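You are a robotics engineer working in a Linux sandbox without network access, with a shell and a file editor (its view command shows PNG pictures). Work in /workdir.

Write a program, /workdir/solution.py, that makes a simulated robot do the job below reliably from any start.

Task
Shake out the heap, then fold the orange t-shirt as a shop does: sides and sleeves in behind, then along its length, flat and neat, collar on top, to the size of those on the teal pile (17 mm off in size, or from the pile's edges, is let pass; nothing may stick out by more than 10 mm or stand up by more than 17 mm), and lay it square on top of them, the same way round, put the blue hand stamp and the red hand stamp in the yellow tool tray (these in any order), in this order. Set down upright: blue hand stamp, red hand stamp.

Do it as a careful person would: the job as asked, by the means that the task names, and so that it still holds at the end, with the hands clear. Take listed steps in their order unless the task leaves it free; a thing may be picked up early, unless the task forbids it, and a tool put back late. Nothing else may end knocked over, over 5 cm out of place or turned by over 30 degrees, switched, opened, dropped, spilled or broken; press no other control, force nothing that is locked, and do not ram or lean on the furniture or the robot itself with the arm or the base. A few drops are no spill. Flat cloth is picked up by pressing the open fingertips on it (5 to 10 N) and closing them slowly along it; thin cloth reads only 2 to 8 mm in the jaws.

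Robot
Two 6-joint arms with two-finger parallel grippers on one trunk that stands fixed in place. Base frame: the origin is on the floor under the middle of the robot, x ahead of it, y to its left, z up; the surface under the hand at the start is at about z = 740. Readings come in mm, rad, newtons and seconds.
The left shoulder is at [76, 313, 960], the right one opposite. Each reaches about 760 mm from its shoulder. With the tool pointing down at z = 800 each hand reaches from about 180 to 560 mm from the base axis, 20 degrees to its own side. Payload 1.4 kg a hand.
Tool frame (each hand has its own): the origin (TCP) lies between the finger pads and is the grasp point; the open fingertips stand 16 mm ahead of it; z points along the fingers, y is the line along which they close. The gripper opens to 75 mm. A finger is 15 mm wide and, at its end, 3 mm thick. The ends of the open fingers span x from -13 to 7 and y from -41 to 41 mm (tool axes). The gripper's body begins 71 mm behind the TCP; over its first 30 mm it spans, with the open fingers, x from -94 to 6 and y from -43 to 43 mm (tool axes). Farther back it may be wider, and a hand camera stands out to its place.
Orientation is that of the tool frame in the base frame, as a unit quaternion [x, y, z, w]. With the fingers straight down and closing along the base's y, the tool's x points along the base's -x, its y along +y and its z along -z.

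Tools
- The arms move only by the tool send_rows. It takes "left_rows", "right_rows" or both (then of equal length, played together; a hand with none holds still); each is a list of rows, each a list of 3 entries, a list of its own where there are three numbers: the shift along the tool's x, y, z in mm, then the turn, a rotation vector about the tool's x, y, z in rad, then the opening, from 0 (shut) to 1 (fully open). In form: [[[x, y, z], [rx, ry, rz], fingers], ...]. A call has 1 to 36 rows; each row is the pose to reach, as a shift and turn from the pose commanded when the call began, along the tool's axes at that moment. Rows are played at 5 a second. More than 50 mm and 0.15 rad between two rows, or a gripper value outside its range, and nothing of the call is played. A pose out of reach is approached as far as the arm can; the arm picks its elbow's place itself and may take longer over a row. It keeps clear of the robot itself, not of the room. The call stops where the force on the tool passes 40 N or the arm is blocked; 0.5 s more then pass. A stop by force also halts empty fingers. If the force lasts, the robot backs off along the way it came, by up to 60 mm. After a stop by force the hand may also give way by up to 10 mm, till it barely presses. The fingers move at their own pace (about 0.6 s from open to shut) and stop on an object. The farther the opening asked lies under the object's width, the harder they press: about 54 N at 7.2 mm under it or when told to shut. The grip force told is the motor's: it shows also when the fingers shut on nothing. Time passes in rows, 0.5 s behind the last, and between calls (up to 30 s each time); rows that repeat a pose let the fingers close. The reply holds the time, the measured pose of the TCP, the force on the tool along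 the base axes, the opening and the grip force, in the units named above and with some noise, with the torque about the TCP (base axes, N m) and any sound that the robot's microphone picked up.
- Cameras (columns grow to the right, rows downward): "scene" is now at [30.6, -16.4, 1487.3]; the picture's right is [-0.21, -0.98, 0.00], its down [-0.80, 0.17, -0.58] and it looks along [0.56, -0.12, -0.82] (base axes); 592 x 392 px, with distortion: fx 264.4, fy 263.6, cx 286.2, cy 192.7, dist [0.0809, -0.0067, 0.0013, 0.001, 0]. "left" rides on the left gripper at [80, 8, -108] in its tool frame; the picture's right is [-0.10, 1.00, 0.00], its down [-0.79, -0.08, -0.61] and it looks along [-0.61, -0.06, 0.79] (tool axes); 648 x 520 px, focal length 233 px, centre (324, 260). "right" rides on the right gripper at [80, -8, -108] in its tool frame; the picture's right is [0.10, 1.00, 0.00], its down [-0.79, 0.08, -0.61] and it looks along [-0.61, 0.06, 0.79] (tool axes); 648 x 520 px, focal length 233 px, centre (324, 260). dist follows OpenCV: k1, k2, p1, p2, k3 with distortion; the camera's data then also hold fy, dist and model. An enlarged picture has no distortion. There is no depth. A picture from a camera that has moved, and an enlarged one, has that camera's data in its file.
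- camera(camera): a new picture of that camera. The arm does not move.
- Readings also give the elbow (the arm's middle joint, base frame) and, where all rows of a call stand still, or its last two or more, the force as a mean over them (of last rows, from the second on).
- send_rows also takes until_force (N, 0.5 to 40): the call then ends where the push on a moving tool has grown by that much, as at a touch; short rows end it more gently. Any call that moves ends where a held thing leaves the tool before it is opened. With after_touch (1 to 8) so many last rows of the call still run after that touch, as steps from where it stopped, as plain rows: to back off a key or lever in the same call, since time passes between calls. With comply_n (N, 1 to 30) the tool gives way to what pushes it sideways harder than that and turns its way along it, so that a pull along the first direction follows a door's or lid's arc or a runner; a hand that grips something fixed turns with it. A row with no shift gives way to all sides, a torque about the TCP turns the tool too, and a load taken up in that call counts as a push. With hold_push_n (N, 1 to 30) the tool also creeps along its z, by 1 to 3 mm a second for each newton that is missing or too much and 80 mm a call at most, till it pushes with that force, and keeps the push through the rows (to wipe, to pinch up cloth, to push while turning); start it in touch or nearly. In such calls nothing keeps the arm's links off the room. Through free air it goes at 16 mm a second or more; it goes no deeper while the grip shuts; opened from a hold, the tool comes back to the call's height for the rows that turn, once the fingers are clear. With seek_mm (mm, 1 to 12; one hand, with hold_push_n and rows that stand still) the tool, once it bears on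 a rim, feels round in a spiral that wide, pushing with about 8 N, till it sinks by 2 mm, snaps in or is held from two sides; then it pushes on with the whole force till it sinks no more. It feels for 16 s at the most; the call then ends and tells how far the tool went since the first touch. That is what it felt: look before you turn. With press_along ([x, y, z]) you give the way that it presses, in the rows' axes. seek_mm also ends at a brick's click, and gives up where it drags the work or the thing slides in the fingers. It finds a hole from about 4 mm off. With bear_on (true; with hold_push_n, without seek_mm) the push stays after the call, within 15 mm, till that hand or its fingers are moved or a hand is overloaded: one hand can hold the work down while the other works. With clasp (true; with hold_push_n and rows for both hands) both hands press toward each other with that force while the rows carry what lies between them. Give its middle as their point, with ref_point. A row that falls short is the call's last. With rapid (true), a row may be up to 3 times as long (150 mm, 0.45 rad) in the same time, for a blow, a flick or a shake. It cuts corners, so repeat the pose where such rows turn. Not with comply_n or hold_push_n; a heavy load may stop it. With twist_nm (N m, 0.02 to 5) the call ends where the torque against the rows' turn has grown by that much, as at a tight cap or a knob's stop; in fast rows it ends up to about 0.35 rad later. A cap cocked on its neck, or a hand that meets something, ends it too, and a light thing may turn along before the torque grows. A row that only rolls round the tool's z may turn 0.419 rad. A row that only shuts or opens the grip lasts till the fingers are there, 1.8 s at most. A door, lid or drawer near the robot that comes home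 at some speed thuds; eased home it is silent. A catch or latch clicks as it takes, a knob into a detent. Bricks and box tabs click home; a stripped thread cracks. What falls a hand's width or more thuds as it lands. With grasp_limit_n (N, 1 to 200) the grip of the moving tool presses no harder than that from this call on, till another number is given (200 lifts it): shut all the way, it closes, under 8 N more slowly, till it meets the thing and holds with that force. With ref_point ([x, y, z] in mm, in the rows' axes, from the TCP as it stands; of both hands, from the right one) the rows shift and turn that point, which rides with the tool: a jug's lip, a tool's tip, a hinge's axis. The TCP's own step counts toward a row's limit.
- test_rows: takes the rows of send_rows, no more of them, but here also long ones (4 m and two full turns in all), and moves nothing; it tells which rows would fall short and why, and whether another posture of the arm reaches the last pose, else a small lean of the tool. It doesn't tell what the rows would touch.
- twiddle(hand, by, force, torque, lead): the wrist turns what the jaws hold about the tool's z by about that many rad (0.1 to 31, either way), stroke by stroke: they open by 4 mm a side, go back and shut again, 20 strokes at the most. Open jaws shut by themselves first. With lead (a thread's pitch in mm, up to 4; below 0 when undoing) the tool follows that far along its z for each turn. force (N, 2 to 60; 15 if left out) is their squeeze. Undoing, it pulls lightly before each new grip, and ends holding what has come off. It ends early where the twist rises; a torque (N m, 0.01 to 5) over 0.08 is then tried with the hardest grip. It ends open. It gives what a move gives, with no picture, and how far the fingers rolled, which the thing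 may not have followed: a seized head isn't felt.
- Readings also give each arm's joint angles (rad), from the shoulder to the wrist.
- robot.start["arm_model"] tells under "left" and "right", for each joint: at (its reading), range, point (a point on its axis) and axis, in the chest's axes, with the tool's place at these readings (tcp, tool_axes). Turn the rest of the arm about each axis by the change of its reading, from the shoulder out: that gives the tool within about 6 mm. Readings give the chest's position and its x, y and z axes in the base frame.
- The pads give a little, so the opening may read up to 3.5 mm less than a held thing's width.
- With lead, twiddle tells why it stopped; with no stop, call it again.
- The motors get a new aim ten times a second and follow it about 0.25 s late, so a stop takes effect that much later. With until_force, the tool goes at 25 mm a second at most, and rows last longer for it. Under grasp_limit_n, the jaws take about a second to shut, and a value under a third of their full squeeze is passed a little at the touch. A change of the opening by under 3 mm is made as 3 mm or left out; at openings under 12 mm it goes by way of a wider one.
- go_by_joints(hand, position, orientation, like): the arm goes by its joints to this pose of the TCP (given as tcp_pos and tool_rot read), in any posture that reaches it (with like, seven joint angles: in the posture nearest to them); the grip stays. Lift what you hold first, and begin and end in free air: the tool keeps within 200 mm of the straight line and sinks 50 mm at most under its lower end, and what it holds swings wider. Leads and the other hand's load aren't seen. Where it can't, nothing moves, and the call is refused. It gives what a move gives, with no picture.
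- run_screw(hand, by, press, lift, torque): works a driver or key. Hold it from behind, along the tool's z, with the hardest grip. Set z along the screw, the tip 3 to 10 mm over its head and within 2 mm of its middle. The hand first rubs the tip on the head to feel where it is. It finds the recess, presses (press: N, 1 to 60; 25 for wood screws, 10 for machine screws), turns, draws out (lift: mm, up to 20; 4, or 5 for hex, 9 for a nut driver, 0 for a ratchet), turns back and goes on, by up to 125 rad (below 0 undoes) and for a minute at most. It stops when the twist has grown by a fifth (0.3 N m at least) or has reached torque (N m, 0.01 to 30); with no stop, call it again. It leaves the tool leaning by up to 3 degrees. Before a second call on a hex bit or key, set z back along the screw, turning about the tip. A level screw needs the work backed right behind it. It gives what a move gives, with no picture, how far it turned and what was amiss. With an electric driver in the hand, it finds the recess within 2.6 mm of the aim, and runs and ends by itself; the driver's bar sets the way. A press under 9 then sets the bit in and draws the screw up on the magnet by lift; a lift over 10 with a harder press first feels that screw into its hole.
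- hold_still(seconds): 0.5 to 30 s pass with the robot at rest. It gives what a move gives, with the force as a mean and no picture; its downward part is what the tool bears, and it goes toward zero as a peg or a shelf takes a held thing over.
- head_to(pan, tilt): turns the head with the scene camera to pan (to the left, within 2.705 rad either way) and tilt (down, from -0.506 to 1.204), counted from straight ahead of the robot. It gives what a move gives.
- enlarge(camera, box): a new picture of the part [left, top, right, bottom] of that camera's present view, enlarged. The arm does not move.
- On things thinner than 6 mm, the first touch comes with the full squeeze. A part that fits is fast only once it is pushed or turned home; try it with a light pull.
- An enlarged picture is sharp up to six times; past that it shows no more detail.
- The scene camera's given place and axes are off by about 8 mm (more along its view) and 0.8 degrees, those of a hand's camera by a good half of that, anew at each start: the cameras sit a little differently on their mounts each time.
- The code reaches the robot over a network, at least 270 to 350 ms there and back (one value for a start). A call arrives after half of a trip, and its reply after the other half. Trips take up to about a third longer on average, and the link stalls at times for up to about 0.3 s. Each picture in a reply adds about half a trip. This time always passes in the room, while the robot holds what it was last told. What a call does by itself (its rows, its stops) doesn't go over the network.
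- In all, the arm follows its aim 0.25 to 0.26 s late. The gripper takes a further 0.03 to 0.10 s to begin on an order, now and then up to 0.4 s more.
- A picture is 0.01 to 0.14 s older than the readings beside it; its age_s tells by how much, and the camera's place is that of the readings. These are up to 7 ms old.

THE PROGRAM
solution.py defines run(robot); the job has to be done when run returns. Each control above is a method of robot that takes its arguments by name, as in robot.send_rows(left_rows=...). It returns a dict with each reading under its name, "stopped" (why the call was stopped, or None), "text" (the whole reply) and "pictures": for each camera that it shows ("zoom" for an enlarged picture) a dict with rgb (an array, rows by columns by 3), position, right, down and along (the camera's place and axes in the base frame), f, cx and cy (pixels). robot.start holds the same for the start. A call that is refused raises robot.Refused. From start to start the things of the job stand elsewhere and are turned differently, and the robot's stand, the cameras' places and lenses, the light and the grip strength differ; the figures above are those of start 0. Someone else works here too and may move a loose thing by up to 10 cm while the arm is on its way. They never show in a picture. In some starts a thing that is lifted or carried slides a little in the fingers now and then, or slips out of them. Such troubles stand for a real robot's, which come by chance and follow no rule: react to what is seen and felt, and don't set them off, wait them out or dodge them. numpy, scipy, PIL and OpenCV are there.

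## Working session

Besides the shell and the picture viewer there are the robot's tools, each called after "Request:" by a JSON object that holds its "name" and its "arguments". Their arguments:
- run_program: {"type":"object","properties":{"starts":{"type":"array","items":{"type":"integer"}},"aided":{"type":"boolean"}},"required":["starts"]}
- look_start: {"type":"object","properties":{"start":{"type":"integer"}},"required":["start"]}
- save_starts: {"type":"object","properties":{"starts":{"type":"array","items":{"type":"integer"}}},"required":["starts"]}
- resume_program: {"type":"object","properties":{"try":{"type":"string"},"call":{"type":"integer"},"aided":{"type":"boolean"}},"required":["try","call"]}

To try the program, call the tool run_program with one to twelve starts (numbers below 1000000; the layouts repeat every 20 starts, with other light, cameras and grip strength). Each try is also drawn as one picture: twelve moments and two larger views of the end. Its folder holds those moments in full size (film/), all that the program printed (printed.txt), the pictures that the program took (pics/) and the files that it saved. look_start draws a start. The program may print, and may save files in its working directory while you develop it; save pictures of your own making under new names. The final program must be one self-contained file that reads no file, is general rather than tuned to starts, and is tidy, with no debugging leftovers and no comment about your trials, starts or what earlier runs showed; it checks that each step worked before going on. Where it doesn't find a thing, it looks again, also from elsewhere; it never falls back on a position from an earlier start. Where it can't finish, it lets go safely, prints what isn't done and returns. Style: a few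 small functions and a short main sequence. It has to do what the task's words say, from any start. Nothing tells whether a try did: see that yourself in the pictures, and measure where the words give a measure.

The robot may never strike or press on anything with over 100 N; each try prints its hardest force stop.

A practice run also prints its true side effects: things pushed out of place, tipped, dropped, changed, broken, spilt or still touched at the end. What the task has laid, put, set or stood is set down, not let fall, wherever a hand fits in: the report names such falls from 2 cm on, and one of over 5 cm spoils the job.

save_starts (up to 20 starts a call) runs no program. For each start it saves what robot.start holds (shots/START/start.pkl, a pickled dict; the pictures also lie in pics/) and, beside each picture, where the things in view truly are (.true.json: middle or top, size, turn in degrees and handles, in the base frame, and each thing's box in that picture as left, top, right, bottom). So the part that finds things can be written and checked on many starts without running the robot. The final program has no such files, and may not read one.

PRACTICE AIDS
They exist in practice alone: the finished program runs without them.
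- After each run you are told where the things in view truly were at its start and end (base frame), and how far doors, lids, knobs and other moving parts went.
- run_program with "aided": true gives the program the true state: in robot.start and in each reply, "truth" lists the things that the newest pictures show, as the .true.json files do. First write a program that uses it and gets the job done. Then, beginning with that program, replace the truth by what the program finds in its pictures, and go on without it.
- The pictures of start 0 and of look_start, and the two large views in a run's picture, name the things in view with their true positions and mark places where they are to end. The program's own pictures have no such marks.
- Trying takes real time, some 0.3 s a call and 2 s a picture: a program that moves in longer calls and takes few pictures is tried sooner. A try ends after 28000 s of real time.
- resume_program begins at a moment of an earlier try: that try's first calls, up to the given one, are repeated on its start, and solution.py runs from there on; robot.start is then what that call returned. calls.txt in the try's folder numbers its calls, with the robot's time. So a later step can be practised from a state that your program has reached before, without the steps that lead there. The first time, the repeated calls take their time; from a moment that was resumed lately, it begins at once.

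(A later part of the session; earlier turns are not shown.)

```bash
cd /workdir && cat src/d_fold.py
```

```text
# ---------------------------------------------------------------- folding

def turn_over(rig, hand, end):
    """Carries the pinched edge over to the end, so that the cloth behind it rolls over, and lets go of it there."""
    spot, turn = rig.place(hand)[:2], rig.wish[hand]
    inward, rise = unit(end - spot), min(80, 0.5 * np.linalg.norm(end - spot))
    arc = [{hand: Goal(vec(spot + (end - spot) * (1 - np.cos(angle)) / 2,
                           743 + rise * np.sin(angle) + 12 * angle / np.pi + 8 * (angle < 1.6)),
                       leaning(-0.5 * inward * angle / np.pi) * turn), "step": 35} for angle in np.pi * np.arange(1, 7) / 6]
    rig.move(*arc, REST)
    note("turned", hand, spot, "to", end, "miss", rig.place(hand) - vec(end, 755))  #dbg
    check_hold(rig, [hand])
    last = rig.goal(hand)
    rig.move({hand: Goal(gap=28)}, {hand: Goal(last + vec(20 * inward, 6)), "rows": 3},
             {hand: Goal(last + vec(20 * inward, 110), turn)}, {hand: parked(hand)})


def fold_side(rig, frame, hand):
    """Turns one side over onto the back, first near the hem and then by its sleeve, along a line that slants in toward the hem."""
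    side = SIDE[hand]
    out = side * frame.axes[1]

    def seam(view):
        return frame.at(VARIANT["side"], side * ((side * frame.span(view.edge, 1, [VARIANT["side"]])).max() - 11))

    def sleeve(view):
        return farthest(view.edge, frame.at(104, side * 220), unit(out - 0.25 * frame.axes[0]), 90) - 12 * out

    flat, normal = look(rig), unit(out + 0.05 * frame.axes[0])
    for spot in (seam, sleeve):
        pinch(rig, lambda view: {hand: (spot(view), out)})
        note("sleeve", hand, frame.local(spot(flat)), frame.local(rig.place(hand)[:2]))  #dbg
        turn_over(rig, hand, spot(flat) - 2 * normal * ((spot(flat) - frame.at(94, side * 97)) @ normal))


def fold_corner(rig, frame, hand, across):
    """Turns a corner of the hem in, if it has not followed its sleeve; the middle lies so far across from the other side."""
    side = SIDE[hand]
    view = look(rig, heights=AT_SHOULDERS.heights)
    hem = np.median(frame.span(view.edge, 0, vec(-20, 0, 20))[:, 1])
    other = np.median((side * frame.span(view.edge, 1, hem - vec(30, 45, 60))).min(1))
    frame = frame.moved(0, side * np.clip(other + across, -30, 30))
    out, near = side * frame.axes[1], frame.at(400, side * 130)
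    note("corner", hand, frame.local(farthest(view.edge, near, out, 90)), hem, frame.origin); draw(view, "corner")  #dbg
    if side * frame.local(farthest(view.edge, near, out, 90))[1] > 116:
        pinch(rig, lambda view: {hand: (farthest(view.edge, near, out, 90) - 11 * out, out)})
        turn_over(rig, hand, frame.at(hem - 12, side * (85 - np.linalg.norm(rig.place(hand)[:2] - frame.at(hem, side * 85)))))


def fold_sides(rig, frame):
    """Turns in both sleeves and sides; gives the strip's frame."""
    for hand, across in (("left", 163), ("right", 87)):
        fold_side(rig, frame, hand)
        fold_corner(rig, frame, hand, across)
    view = look(rig, heights=AT_SHOULDERS.heights)
    frame = frame.fitted(view.edge, np.arange(60, 341, 20))
    sides = frame.span(view.edge, 1, np.arange(50, 391, 20))
    draw(view, "strip", [frame.at(0, 0), frame.at(436, 0)]); tell(); note("strip", frame.origin, frame.angle, "\n", sides.T.round(0)); zoom(rig, "z_strip", frame.at(220, 0), 250)  #dbg
    if np.abs(sides).max() > 125 or not 150 < np.median(np.diff(sides)) < 204:
        raise Mishap("the sides of the shirt are not folded in to the pile's width")
    return frame


def shoulder_turn(hand, angle, tip, lean=0.5):
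    """Jaws that close along the shirt and lean in from its sides, so that the two hands have room."""
    yaw = angle - np.pi / 2 if hand == "left" else min(angle, 0.15) + np.pi / 2
    return down(yaw, lean * along(yaw) + tip * along(angle))


def at_shoulders(frame, u, z, tip, lean=0.5, **pace):
    return {**{hand: Goal(frame.at(u, side * 73, z), shoulder_turn(hand, frame.angle, tip, lean)) for hand, side in SIDE.items()}, **pace}


def fold_length(rig, frame):
    """Lifts the strip by its shoulders, which draws the hem nearer, and lays the collar half over on the hem half.

    Gives the pack's frame and the two ends of the hem under it.
    """
    def shoulders(view):
        nonlocal frame
        frame = frame.fitted(view.edge, np.arange(60, 341, 20))
        return {hand: (frame.at(39 + 3 * side, side * 70), -frame.axes[0]) for hand, side in SIDE.items()}

    pinch(rig, shoulders, AT_SHOULDERS, {hand: shoulder_turn(hand, frame.angle, AT_SHOULDERS.dip) for hand in SIDE})
    rig.move(*[at_shoulders(frame, *stage) for stage in ((45, 790, 0.1), (30, 870, 0.15, 0.7), (-25, 910, 0.1, 1.0))], REST)
    check_hold(rig)
    view = look(rig, heights=AT_SHOULDERS.heights)
    hem = np.median(frame.span(view.edge, 0, np.arange(-30, 31, 15))[:, 1])
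    sides = np.median(frame.span(view.edge, 1, hem - vec(20, 30, 40)), 0)
    draw(view, "raised", [frame.at(hem, v) for v in sides]); tell(); note("raised hem", hem, "sides", sides); zoom(rig, "z_raised", frame.at(130, 0), 200)  #dbg
    if not 155 < sides[1] - sides[0] < 215:
        raise Mishap("the hem does not lie straight")
    ends, frame, end = np.array([frame.at(hem, v) for v in sides]), frame.moved(0, 0, sides.mean() / hem), hem + 2
    rig.move(at_shoulders(frame, -10, 900, 0.1))
    rig.move(*[at_shoulders(frame, *stage, step=140) for stage in ((end - 140, 900, 0), (end - 45, 840, -0.3), (end, 776, -0.55))],
             REST, rapid=True)
    check_hold(rig)
    note("fold end", end, [(frame.local(rig.place(hand)[:2]), round(rig.place(hand)[2])) for hand in SIDE]); zoom(rig, "z_over", frame.at(hem - 80, 0), 160)  #dbg
    stroke = vec(50 * frame.axes[0], 0)
    rig.move({hand: Goal(gap=26) for hand in SIDE}, rig.shifted(stroke, rows=4),
             {hand: Goal(rig.goal(hand) + 1.1 * stroke + (0, side * 26, 140)) for hand, side in SIDE.items()},
             {hand: parked(hand) for hand in SIDE})
    return frame.moved(end + 55, 0, np.pi), ends


# ---------------------------------------------------------------- laying it on the pile

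def find_pile(rig):
    """The frame of the pile's top shirt, whose collar points away from the robot."""
    view = look(rig, "teal", PILE_LAYERS, STOCK_AREA)
    frame = Frame(view.middle + (PACK[0] / 2, 0), np.pi).fitted(view.edge, np.arange(50, 191, 10))
    frame = frame.moved(-7, 3, 0.015)       # the lower shirt shows at two of the top one's edges
    draw(view, "pile", [frame.at(0, 0), frame.at(229, 0)], [view.edge]); note("pile", frame.at(114.5, 0), frame.angle - np.pi, truth("teal") and (truth("teal")["centre"], truth("teal")["yaw"]))  #dbg
    return frame


def measure_pack(view, frame):
    """The frame of the folded shirt that lies about there, and its length and width."""
    frame = frame.fitted(view.edge, np.arange(70, 191, 10))
    length = np.median(frame.span(view.edge, 0, np.arange(-60, 61, 15))[:, 1])
    draw(view, "pack", [frame.at(0, 0), frame.at(length, 0)], [view.edge], k=1.5); note("pack", frame.origin, frame.angle, "length", length, frame.span(view.edge, 0, np.arange(-70, 71, 14)).T.round(0), "\n", frame.span(view.edge, 1, np.arange(40, 191, 15)).T.round(0))  #dbg
    return frame, length, np.median(np.diff(frame.span(view.edge, 1, np.arange(70, 191, 10))))


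def holding_pack(frame, u, z, roll=0.75, tip=0.0, **pace):
    """Both hands on the sides of the pack, with the fingers leaning inward; tipped, they hold its collar end up."""
    forward, left = -frame.axes
    return {**{hand: Goal(frame.at(u, -side * 67, z), leaning(tip * forward) * down(frame.angle - np.pi, -roll * side * left))
               for hand, side in SIDE.items()}, **pace}


def lift_pack(rig, frame, hem):
    """Pinches all layers just inside the hem's ends and lifts the pack; gives its length and width and where it is held."""
    length = width = grip = None

    def sides(view):
        nonlocal frame, length, width, grip
        frame, length, width = measure_pack(view, frame)
        under = frame.local(hem)
        grip = np.clip(under[:, 0].mean() + 22, 55, 105)
        note("grip", grip, "hem at", under.ravel(), "size", length, width)  #dbg
        left, right = np.clip(np.median(frame.span(view.edge, 1, grip + vec(-10, 0, 10)), 0), under[:, 1].min() - 5, under[:, 1].max() + 5)
        return {"left": (frame.at(grip, left + 21), -frame.axes[1]), "right": (frame.at(grip, right - 21), frame.axes[1])}

    pinch(rig, sides, AT_PACK)
    rig.move(*[holding_pack(frame, *stage) for stage in ((grip + 4, 790, 0.3), (grip + 30, 850, 0.4), (150, 915, 0.5), (150, 1030, 0.5))])
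    check_hold(rig)
    return length, width, grip


def seen_on_pile(rig, pile):
    return look(rig, heights=(PILE_TOP + 5, PILE_TOP + 26), area=around(pile.at(PACK[0] / 2, 0), 180))


def off_square(rig, pile, length, width):
    """How the pack lies off the pile, by its fold and its left side: along, across and turned."""
    view, vs = seen_on_pile(rig, pile), np.arange(-50, 51, 10)
    side, fold = pile.span(view.edge, 1, np.arange(130, 191, 6))[:, 0], pile.span(view.edge, 0, vs)[:, 1]
    draw(view, "land", [pile.at(u, v) for u in (0, 229) for v in (-94, 94)] + [rig.place(h) for h in SIDE], [view.edge], k=2); note("land:", np.median(fold) - (PACK[0] + length - 5) / 2, np.median(side) + width / 2, "turned", -stats.theilslopes(fold, vs)[0], "side", side.round(0), "fold", fold.round(0), [(pile.local(rig.place(hand)[:2]), round(rig.place(hand)[2])) for hand in SIDE]); square()  #dbg
    return np.median(fold) - (PACK[0] + length - 5) / 2, np.median(side) + width / 2, -stats.theilslopes(fold, vs)[0]


def lay_on_pile(rig, pile, length, width, grip):
    """Lays the pack's fold on the pile, a little too near, anew if askew; draws it into place, lowers the collar and lets go."""
    frame, tip = pile, VARIANT["tip"]
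    rig.move(holding_pack(frame, 140, 1030, 0.5, step=35))
    for attempt in range(3):
        rig.move(holding_pack(frame, 205, 1000, 0.5, step=35), REST)
        rig.move(*[holding_pack(frame, grip + u, z, 0.75, share * tip, step=25)
                   for u, z, share in ((115, 915, 0.2), (75, 876, 0.6), (45, 852, 1), (16, 832, 1))], REST)
        check_hold(rig)
        u, v, turned = off_square(rig, pile, length, width)
        if attempt == 2 or max(-2 * u, abs(v), 100 * abs(turned)) < 7 + 2 * attempt:
            break
        rig.move(holding_pack(frame, grip + 30, 880, 0.75, tip, step=25), holding_pack(frame, grip + 50, 990, 0.5, step=30))
        frame = frame.moved(max(0, 10 - u), -0.9 * v, -0.6 * np.clip(turned, -0.15, 0.15), 160)
    for _ in range(3):
        if u > 2:
            frame = frame.moved(-min(u, 20), -0.5 * v)
            rig.move(holding_pack(frame, grip + 16, 830, 0.75, tip, rows=3), REST)
            u, v, _ = off_square(rig, pile, length, width)
    rig.move(holding_pack(frame, grip + 14, 808, 0.75, 0.3 * tip), REST)
    off_square(rig, pile, length, width)  #dbg
    back = {hand: rig.aim[hand].turn.apply([0, 0, -1]) for hand in SIDE}
    rig.move({hand: Goal(rig.goal(hand) + (0, 0, 6), gap=36) for hand in SIDE}, REST)
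    rig.move({**{hand: Goal(rig.goal(hand) + 55 * back[hand] * (1, 1, 0.3)) for hand in SIDE}, "rows": 5},
             {hand: Goal(rig.goal(hand) + 90 * back[hand] + (0, 0, 60)) for hand in SIDE}, {hand: parked(hand) for hand in SIDE})


def pat_flat(rig, pile):
    """Pats the shirt on the pile down with the left hand's open fingertips."""
    legs = [{"left": Goal(pile.at(90, 0, 950), gap=52)}]
    for u, v in ((85, -50), (85, 50), (145, 50), (145, -50), (200, -50), (200, 50)):
        spot = pile.at(u, v, PILE_TOP + 10)
        over = {"left": Goal(spot + (0, 0, 62), down(pile.angle - np.pi, 0.3 * pile.axes[0]))}
        legs += [over, {"left": Goal(spot + (0, 0, 30))}, {"left": Goal(spot + pressing("left", spot, over["left"].turn, 10)), "step": 14}, over]
    rig.move(*legs, {"left": Goal(pile.at(150, 0, 950))}, {"left": parked("left")})


def check_on_pile(rig, pile):
    view = look(rig, heights=(PILE_TOP + 14,), area=around(pile.at(PACK[0] / 2, 0), 180))
    points = pile.local(view.edge)
    off = vec(np.percentile(points, 1, 0), np.percentile(points, 99, 0)) - (0, -PACK[1] / 2, PACK[0], PACK[1] / 2)
    draw(view, "final", [pile.at(u, v) for u in (0, 229) for v in (-94, 94)], [view.edge], k=2); tell(); note("final", off, pile.span(view.edge, 0, np.arange(-70, 71, 14)).T.round(0), "\n", pile.span(view.edge, 1, np.arange(40, 191, 15)).T.round(0)); zoom(rig, "z_final", pile.at(115, 0), 150, 790); square()  #dbg
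    if np.abs(off).max() > 40:
        raise Mishap("the shirt does not lie square on the pile")
```

```bash
cd /workdir && cat src/a_core.py src/f_main.py src/dev.py exp/e7.py build.py
```

```text
"""Shake out the orange t-shirt, fold it, lay it on the teal pile and stand both stamps in the tray.

Lengths are in mm. Places are those of the fingertips, in the base frame as the head camera sees it.
"""
import contextlib
import re
from collections import namedtuple

import cv2
import numpy as np
from scipy import ndimage, optimize, stats
from scipy.spatial.transform import Rotation as Rot

SIDE = {"left": 1, "right": -1}
SHOULDER = {"left": np.array([60.0, 300, 960]), "right": np.array([60.0, -300, 960])}
TIP = np.array([-2.0, 0, 16])                   # fingertips in the tool frame
CAMERA = np.array([80.0, 0, -108])              # hand camera in the tool frame
OPEN = 75.0
STEEP, GRAZING = 0.55, 0.27                     # sines of a hand camera's view: a good one, the least of use
TABLE, CLOTH, PILE_TOP = 740.0, 744.0, 790.0    # heights
MAT, HANDLE, KNOB = 749.0, 779.0, 786.0         # heights of a stamp's foot, its handle's middle and its knob
TRAY_FLOOR, TRAY_RIM = 753.0, 779.0
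PACK, TRAY = (229, 189), (170, 130)             # length and width of a folded shirt and of the tray
PILE_LAYERS, PILE_AREA = (759, 782), 36100      # heights of the pile's two shirts, area that both cover
WORK_AREA = (170, 790, -420, 260)               # x from, x to, y from, y to
STOCK_AREA = (170, 790, 60, 580)
WHOLE_TABLE = (170, 900, -420, 800)

Goal = namedtuple("Goal", "place turn gap", defaults=(None, None, None))
REST = {"rows": 1}


class Mishap(Exception):
    """A step did not come out as it should."""


def vec(*parts):
    return np.hstack(parts).astype(float)


def unit(v):
    return np.asarray(v, float) / np.linalg.norm(v)


def along(angle):
    return vec(np.cos(angle), np.sin(angle))


def bearing(v):
    return np.arctan2(v[1], v[0])


def leftward(v):
    return vec(-v[1], v[0])


# ---------------------------------------------------------------- what the arms can reach

def leaning(v):
    """Rotation that swings fingers which point down toward v, by |v| rad."""
    return Rot.from_rotvec([v[1], -v[0], 0])


def down(yaw=0.0, lean=(0, 0)):
    return leaning(lean) * Rot.from_euler("z", yaw) * Rot.from_euler("y", np.pi)


def outward(hand, place):
    return unit(place[:2] - SHOULDER[hand][:2])


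def posture(hand, place, turn):
    """The room (rad) left to the nearest joint limit, and the places of elbow and wrist joints."""
    x, y, z = turn.as_matrix().T
    wrist = place - 42 * x - 182.4 * z
    out = vec(outward(hand, wrist), 0)
    side = vec(leftward(out), 0)
    pitch = np.arctan2(z @ out, -z[2])
    knuckle = wrist - 73.7 * (np.sin(pitch) * out - vec(0, 0, np.cos(pitch)))
    root = SHOULDER[hand] + 20 * out
    far, high = (knuckle - root) @ out, (knuckle - root)[2]
    span, upper, fore = np.hypot(far, high), 264.0, 252.2
    bend = np.pi + 0.24 - np.arccos(np.clip((upper**2 + fore**2 - span**2) / (2 * upper * fore), -1, 1))
    lift = np.arctan2(far, high) - np.arccos(np.clip((upper**2 + span**2 - fore**2) / (2 * upper * span), -1, 1))
    level = side - z * (z @ side)
    room = min((514 - span) / 200, 2.0 - abs(bearing(out)), lift + 1.536, 2.06 - lift, 3.054 - bend,
               1.536 - abs(np.pi - pitch - lift - bend), 1.536 - abs(np.arcsin(np.clip(z @ side, -1, 1))),
               2.06 - abs(np.arctan2(level @ x, level @ y)))
    return room, (root + upper * (np.sin(lift) * out + vec(0, 0, np.cos(lift))), knuckle, wrist)


def reachable(hand, place, turn, room=0.04):
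    """The turn, leaned away from the shoulder no more than the arm needs to get there."""
    out, best = outward(hand, place), (-9, turn)
    for lean in np.arange(0, 1.9, 0.02):
        leaned = leaning(lean * out) * turn
        left = posture(hand, place, leaned)[0]
        if left > room:
            return leaned
        best = max(best, (left, leaned), key=lambda option: option[0])
    return best[1]


def pressing(hand, place, turn, force):
    """How far beyond a place the soft joints have to aim, to press down on it with that force and not slide."""
    elbow, knuckle, wrist = posture(hand, place, turn)[1]
    side = vec(leftward(outward(hand, wrist)), 0)
    joints = ((0.003, SHOULDER[hand], (0, 0, 1)), (0.011, SHOULDER[hand], side), (0.024, knuckle, side), (0.064, wrist, unit(wrist - knuckle)))
    swings = [(give / 1000, np.cross(axis, place - pivot)) for give, pivot, axis in joints]
    return -force * sum(give * swing[2] * swing for give, swing in swings) - (0, 0, 2)


def hand_clearance(place, turn):
    """Distance of gripper and hand camera from the robot's base plate and the table."""
    parts = np.array([(*CAMERA, 16), (6, 54, -69, 0), (6, -54, -69, 0), (-94, 43, -71, 0),
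                      (-94, -43, -71, 0), (-44, 0, -130, 30), (-44, 0, -166, 30)], float)
    x, _, z = (place + turn.apply(parts[:, :3] - TIP)).T
    return (np.minimum(np.maximum(x - 175, z - 853), z - TABLE) - parts[:, 3]).min()


def arm_clearance(left, right):
    """Distance between the two arms, each given as (place, turn)."""
    def links(hand, place, turn):
        x, _, z = turn.as_matrix().T
        elbow, knuckle, wrist = posture(hand, place, turn)[1]
        palm = place - 42 * x - 95 * z
        ends = np.array([(elbow, knuckle), (knuckle, wrist), (wrist, palm), (palm, place - 25 * z),
                         (place + 82 * x - 124 * z, place + 30 * x - 110 * z)])
        return ends[:, :1] + (ends[:, 1:] - ends[:, :1]) * np.linspace(0, 1, 8)[:, None]
    radius = vec(75, 85, 60, 25, 30)
    apart = links("left", *left)[:, None, :, None] - links("right", *right)[None, :, None, :]
    return (np.linalg.norm(apart, axis=-1).min((2, 3)) - radius[:, None] - radius).min()


def pinch_options(hand, spot, line, dip):
    """Ways (cost, pose) to stand both fingertips on the table, closing as nearly as may be along the line."""
    place, facing, options = vec(spot, TABLE), bearing(outward(hand, spot)), []
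    for skew in np.arange(-1.5, 1.51, 0.1):
        outer = along(bearing(line) + skew)
        yaw = facing + (bearing(outer) - facing) % np.pi - np.pi / 2
        for lean in (0, 0.25, -0.25, 0.5, -0.5):
            turn = reachable(hand, place, down(yaw, lean * along(yaw) - dip * outer), 0.08)
            jaw, clear = turn.apply([0, 1, 0]), hand_clearance(place, turn)
            if posture(hand, place, turn)[0] > 0.07 and abs(jaw[2] * np.sign(jaw[:2] @ outer) + dip) < 0.07 and clear > 5:
                options.append((abs(skew) + 0.3 * abs(lean) + 0.02 * max(0, 35 - clear) + 0.15 * max(0, 20 - clear), (place + (0, 0, 60), turn)))
    if not options:
        raise Mishap("the cloth lies out of reach")
    return sorted(options, key=lambda option: option[0])[:30]


def pinch_turns(rig, spots, dip):
    """For {hand: (spot, closing line)} the turns {hand: turn} that keep the arms apart."""
    left, right = (pinch_options(hand, spots[hand][0] + rig.offset[hand][:2], spots[hand][1], dip) if hand in spots
                   else [(0, rig.reading(hand))] for hand in SIDE)
    _, *poses = min(((a + b + 0.04 * max(0, 25 - arm_clearance(one, two)), one, two) for a, one in left for b, two in right),
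                    key=lambda option: option[0])
    return {hand: turn for hand, (_, turn) in zip(SIDE, poses)}


# ---------------------------------------------------------------- moving

def blend(a, b, share):
    return Goal(a.place + (b.place - a.place) * share,
                a.turn * Rot.from_rotvec((a.turn.inv() * b.turn).as_rotvec() * share), b.gap)


def row_count(a, b, step, swing):
    return max(int(np.ceil(max(np.linalg.norm(a[hand].place - b[hand].place) / step,
                               (a[hand].turn.inv() * b[hand].turn).magnitude() / swing, 1e-6))) for hand in a)


def rows_between(a, b, speed):
    parts = row_count(a, b, 47 * speed, 0.145 * speed)
    return [{hand: blend(a[hand], b[hand], (i + 1) / parts) for hand in a} for i in range(parts)]


class Rig:
    """The robot, moved to absolute fingertip goals, and what has been learned about its cameras."""

    def __init__(self, robot):
        self.robot, self.state = robot, robot.start
        self.offset = {hand: np.zeros(3) for hand in SIDE}      # arm readings less head camera's view
        self.found = {hand: [] for hand in SIDE}                # these offsets, where a hand's camera saw well
        self.mount = {hand: np.zeros(3) for hand in SIDE}       # error of a hand camera's place
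        self.nearer = 0.0                                       # error of the head camera's place along its view
        self.grey = {}                                          # each camera's colour of grey
        self.misses = dict.fromkeys(SIDE, 0)                    # pinches that caught nothing
        self.aim = {hand: Goal(*self.reading(hand), OPEN) for hand in SIDE}
        self.wish = {hand: self.aim[hand].turn for hand in SIDE}

    def call(self, name, **arguments):
        try:
            reply = getattr(self.robot, name)(**arguments)
        except self.robot.Refused as refusal:
            raise Mishap(f"{name} was refused: {refusal}") from refusal
        if "left_tcp_pos" in reply:
            self.state = reply
        return reply

    def reading(self, hand):
        turn = Rot.from_quat(self.state[hand + "_tool_rot"])
        return self.state[hand + "_tcp_pos"] + turn.apply(TIP), turn

    def place(self, hand):
        return self.reading(hand)[0] - self.offset[hand]

    def goal(self, hand):
        return self.aim[hand].place - self.offset[hand]

    def gap(self, hand):
        return self.state[hand + "_finger_gap"]

    def usual_offset(self, hand):
        return np.median(self.found[hand] or [self.offset[hand][:2]], 0)

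    def sight(self, hand):
        """The direction from the fingertips to the hand's camera."""
        return self.aim[hand].turn.apply(unit(CAMERA - TIP))

    def shifted(self, shift, hands=SIDE, **pace):
        return {**{hand: Goal(self.goal(hand) + shift) for hand in hands}, **pace}

    def start_afresh(self, hand, gap):
        self.aim[hand] = Goal(*self.reading(hand), gap)
        self.wish[hand] = self.aim[hand].turn

    def catch_up(self, hand):
        """In free air: takes up the robot's own aim again, which a stop may have set somewhere else."""
        if np.linalg.norm(self.place(hand) - self.goal(hand)) > 13:
            note("catch up", hand, self.place(hand) - self.goal(hand))  #dbg
            self.start_afresh(hand, self.aim[hand].gap)

    def plan(self, legs, hands, speed):
        now = {hand: self.aim[hand]._replace(turn=self.wish[hand]) for hand in hands}
        rows = [{hand: self.aim[hand] for hand in hands}]
        for leg in legs:
            end = dict(now)
            for hand in set(leg) & set(hands):
                place, turn, gap = leg[hand]
                end[hand] = Goal(now[hand].place if place is None else place + self.offset[hand],
                                 now[hand].turn if turn is None else turn, now[hand].gap if gap is None else gap)
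            count = max(leg.get("rows", 1), row_count(now, end, leg.get("step", 46), 0.145 * speed))
            for i in range(1, count + 1):
                row = {hand: blend(now[hand], end[hand], i / count) for hand in hands}
                rows += rows_between(rows[-1], {hand: goal._replace(turn=reachable(hand, *goal[:2])) for hand, goal in row.items()}, speed)
            now = end
        self.wish.update({hand: now[hand].turn for hand in hands})
        return rows[1:]

    def send(self, rows, rapid):
        """Plays the rows; gives how many were played, and by how much the last of them fell short."""
        arguments, shut = {"rapid": True} if rapid else {}, [hand for hand in SIDE if self.aim[hand].gap == 0]
        for hand in rows[0]:
            start, back = self.aim[hand].place, self.aim[hand].turn.inv()
            arguments[hand + "_rows"] = [[(back.apply(place - turn.apply(TIP) - start) + TIP).tolist(), (back * turn).as_rotvec().tolist(), gap / OPEN]
                                         for place, turn, gap in (row[hand] for row in rows)]
        reply = self.call("send_rows", **arguments)
        short = re.search(r"\(row (\d+):.*?short by ([\d.]+) mm", reply["text"])
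        played = int(short[1]) if short else len(rows)
        self.aim.update(rows[played - 1])
        show(self, list(rows[0]))  #dbg
        if reply["stopped"]:
            for hand in SIDE:
                self.start_afresh(hand, 0 if hand in shut and self.gap(hand) < 25 else min(OPEN, self.gap(hand)))
            raise Mishap(f"a move was {reply['stopped']}")
        if short:
            self.aim.update({hand: Goal(*self.reading(hand), self.aim[hand].gap) for hand in rows[0]})
        return played, 1 + float(short[2]) if short else 0

    def move(self, *legs, rapid=False):
        """Goes through the legs: {hand: Goal}, with "step" (mm a row) or "rows" (at least) for the pace."""
        hands, speed, shortfall = [hand for hand in SIDE if any(hand in leg for leg in legs)], 3 if rapid else 1, 0
        rows = self.plan(legs, hands, speed)
        while rows:
            rows = rows_between({hand: self.aim[hand] for hand in hands}, rows[0], speed) + rows[1:]
            played, short = self.send(rows[:36], rapid)
            rows, shortfall = rows[played:], shortfall + (short and 6 + short)
            if shortfall > 36:
                self.wish.update({hand: self.aim[hand].turn for hand in hands})
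                raise Mishap("a place is out of the arm's reach")


def parked(hand):
    place = vec(305, SIDE[hand] * 400, 965) if hand == "right" else vec(310, 540, 965)
    return Goal(place, down(bearing(outward(hand, place)), 0.3 * outward(hand, place)), OPEN)


def park(rig, hands=SIDE):
    rig.move({hand: parked(hand) for hand in hands})


# ---------------------------------------------------------------- the job

def fold_and_stack(rig, lane):
    frame = shake_out(rig, lane)
    keep(frame=frame)  #dbg
    frame = fold_sides(rig, frame)
    keep(frame=frame); EXTRA(rig, "strip", frame)  #dbg
    frame, hem = fold_length(rig, frame)
    pile = find_pile(rig)
    keep(frame=frame, pile=pile, hem=hem); zoom(rig, "z_pack", frame.at(115, 0), 150); tell(); EXTRA(rig, "pack", frame)  #dbg
    lay_on_pile(rig, pile, *lift_pack(rig, frame, hem))
    seen_on_pile(rig, pile); square(); zoom(rig, "z_left", pile.at(115, 0), 150, 790)  #dbg
    pat_flat(rig, pile)
    check_on_pile(rig, pile)
    EXTRA(rig, "final", pile)  #dbg


def do_shirt(rig):
    """Does the shirt; after a mishap it is put down, taken up anew and shaken out again."""
    pile = find_pile(rig)
    lane = lane_beside(pile)
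    y = lane.at(104, 0)[1]
    keep(pile=pile, lane=lane)  #dbg
    for attempt in range(5):
        try:
            try:
                if look(rig, area=WHOLE_TABLE).middle[1] > y + 170:
                    raise Mishap("the shirt lies outside the lane")
                pinch(rig, sleeve_tips if attempt else heap_ends)
            except Mishap:
                fetch(rig, y, pile)
                pinch(rig, heap_ends)
            return fold_and_stack(rig, lane)
        except Mishap as mishap:
            print("Starting the shirt again:", mishap)
            put_down(rig, y)
    raise Mishap("the shirt is not folded and on the pile")


def do_stamp(rig, colour, other, u):
    for _ in range(3):
        try:
            return put_stamp(rig, colour, other, u)
        except Mishap as mishap:
            print("Starting the stamp again:", mishap)
            let_go(rig, ["left"])
    raise Mishap(f"the {colour} stamp does not stand in the tray")


def run(robot):
    rig = Rig(robot)
    calibrate(rig)
    note("VARIANT", VARIANT, truth("teal") and layout())  #dbg
    for step, *arguments in ((do_shirt,), (do_stamp, "red", "blue", 18), (do_stamp, "blue", "red", -42)):
        if step is do_stamp and VARIANT.get("nostamps"): break  #dbg
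        try:
            step(rig, *arguments)
        except Mishap as mishap:
            print("Not done:", mishap)


# ======== development aids
import time as _time, pickle as _pickle, traceback as _tb
np.set_printoptions(precision=1, suppress=True, linewidth=220)
CAP = globals().get('CAP', [1e9]); VARIANT = globals().get('VARIANT', {}); EXTRA = globals().get('EXTRA', lambda *a: None)
_lines, _log, _truth, _rigs, _keep = [], [], {}, {}, {}
def layout():
    c = truth('teal')['centre'][:2]; P = [(311,330),(318,314),(322,345),(325,346),(316,239),(337,397),(323,333),(321,343),(321,344),(313,332),(330,329),(311,311),(323,328),(322,321),(326,373),(328,289),(319,312),(334,369),(324,314),(319,343)]
    return int(np.argmin(np.linalg.norm(np.array(P) - c, axis=1)))
def ticket(batch):
    import os
    for i in range(99):
        try: os.mkdir(f'/tmp/ticket_{batch}_{i}'); note('TICKET', i, os.getcwd()); return i
        except FileExistsError: pass
def keep(**frames): _keep.update({k: (f.origin, f.angle) if isinstance(f, Frame) else f for k, f in frames.items()})
def resumed(robot, folder, n):
    saved = _pickle.load(open(f'/workdir/runs/{folder}/rig.pkl', 'rb')); rig = Rig(robot); state, kept = _pickle.loads(saved[n]); robot.n = n
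    vars(rig).update(state); rig.aim = {h: Goal(*g) for h, g in rig.aim.items()}; rig.scene = saved['scene']; _keep.update(kept)
    return rig, {k: Frame(*v) if isinstance(v, tuple) else v for k, v in kept.items()}
def zoom(rig, name, spot, reach=90, z=750):
    cv2.imwrite(f'{len(_log):03d}_{name}.png', head_picture(rig, around(spot, reach), (z, z + 20))['rgb'][..., ::-1])
def note(*a): _lines.append('      ' + ' '.join(f'{x:.2f}' if isinstance(x, (float, np.floating)) else str(x).replace('array', '') for x in a))
print = lambda *a: _lines.append('PRINT ' + ' '.join(map(str, a)))
def show(rig, hands):
    o = rig.state
    _rigs[rig.robot.n] = _pickle.dumps(({k: {h: tuple(g) for h, g in v.items()} if k == 'aim' else v for k, v in vars(rig).items() if k not in ('robot', 'state', 'scene')}, _keep))
    if hasattr(rig, 'scene'): _rigs['scene'] = rig.scene
    for h in hands:
        _lines.append(f"        {h[0]} goal {rig.goal(h).round(0)} z {rig.aim[h].turn.apply([0,0,1]).round(1)} err {rig.reading(h)[0]-rig.aim[h].place} F {np.array(o.get(h+'_mean force', o[h+'_wrist_force']))} gap {o[h+'_finger_gap']}")
def truth(word='orange'):
    t = [t for k, t in _truth.items() if word in k]
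    return t[0] if t else None
def tell():
    t = truth()
    if t: note('truth', str(t['own_corners']).replace('.0', ''), 'neck', t['neck'], 'open', t['lies_open'], 'top', t['top_z'], 'rect', str(t['corners']).replace('.0', ''))
def square():
    t, p = truth(), truth('teal')
    if not t or not p: return
    a = np.radians(p['yaw']) - np.pi / 2; true = Frame(vec(p['centre'][:2]) - 114.5 * along(a), a)
    note('square', [true.local(vec(c[:2])).round().astype(int).tolist() for c in t['corners']], 'neck', true.local(vec(t['neck'][:2])).round(), 'z', t['centre'][2], 'top', t['top_z'])
def draw(m, name, pts=(), lines=(), k=1.0):
    rgb = cv2.remap(m.picture['rgb'], m.pixel, None, cv2.INTER_LINEAR); rgb[~m.seen] //= 2
    im = cv2.resize(rgb[::-1, ::-1, ::-1], None, fx=k, fy=k, interpolation=cv2.INTER_CUBIC); H, W = rgb.shape[:2]
    def px(q): i, j = (np.asarray(q)[:2] - m.origin) / m.CELL; return (int((W - 0.5 - j) * k), int((H - 0.5 - i) * k))
    for l in lines: cv2.polylines(im, [np.array([px(q) for q in l])], False, (255, 255, 0), 1)
    for q in pts: cv2.circle(im, px(q), 2, (255, 0, 0), -1)
    cv2.imwrite(f'{len(_log):03d}_{name}.png', im)
class _Logged:
    def __init__(s, robot): s.robot, s.start, s.Refused, s.n = robot, robot.start, robot.Refused, 0; s.keep(s.start)
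    def keep(s, o):
        seen = {}
        for t in o.get('truth') or []: seen.setdefault(t['name'], t)
        _truth.update(seen)
    def __getattr__(s, name):
        def call(**k):
            t = _time.time(); o = getattr(s.robot, name)(**k); s.keep(o); _log.append((name, o))
            if name not in ('camera', 'enlarge'):
                s.n += 1
                _lines.append(f'[{len(_log)}|{s.n}] {name} {"push " if "hold_push_n" in k else ""}real {_time.time()-t:.0f}s t={o.get("time")} ' + str([l[:200] for l in o['text'].split('\n') if not l.startswith(('left_', 'right_', 'time', 'chest', 'head pan', 'right joints', 'left joints', 'taken', 'stops so'))] or ''))
                open('log.txt', 'w').write('\n'.join(_lines) + '\n')
                if o.get('time', 0) > CAP[0]: CAP[0] = 1e9; raise TimeoutError('cap')
            return o
        return call
_run = globals().get('experiment') or run
def run(robot):
    try: _run(_Logged(robot))
    except Exception: _lines.append(_tb.format_exc())
    finally:
        open('log.txt', 'w').write('\n'.join(_lines) + '\n'); _pickle.dump(_rigs, open('rig.pkl', 'wb')); _pickle.dump([('start', robot.start)] + _log, open('log.pkl', 'wb'))
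CAP = [420]; VARIANT = {}; main = run
def EXTRA(rig, stage, frame): pass
def experiment(robot):
    k = ticket(62); VARIANT.update(side=(330, 390)[k % 2], tip=(0.3, 0.55)[k // 2 % 2], nostamps=1)
    main(robot)
"""build.py [final] [extra files]: joins src/?_*.py into solution.py"""
import sys,glob
a=sys.argv[1:]; s=''.join(open(f).read() for f in sorted(glob.glob('/workdir/src/?_*.py')))
if a[:1]==['final']: s=''.join(l for l in s.splitlines(True) if not l.rstrip().endswith('#dbg')).rstrip()+'\n'
else: s+='\n'.join(open(f).read() for f in a)+open('/workdir/src/dev.py').read()
open('/workdir/solution.py','w').write(s); compile(s,'solution.py','exec')
```

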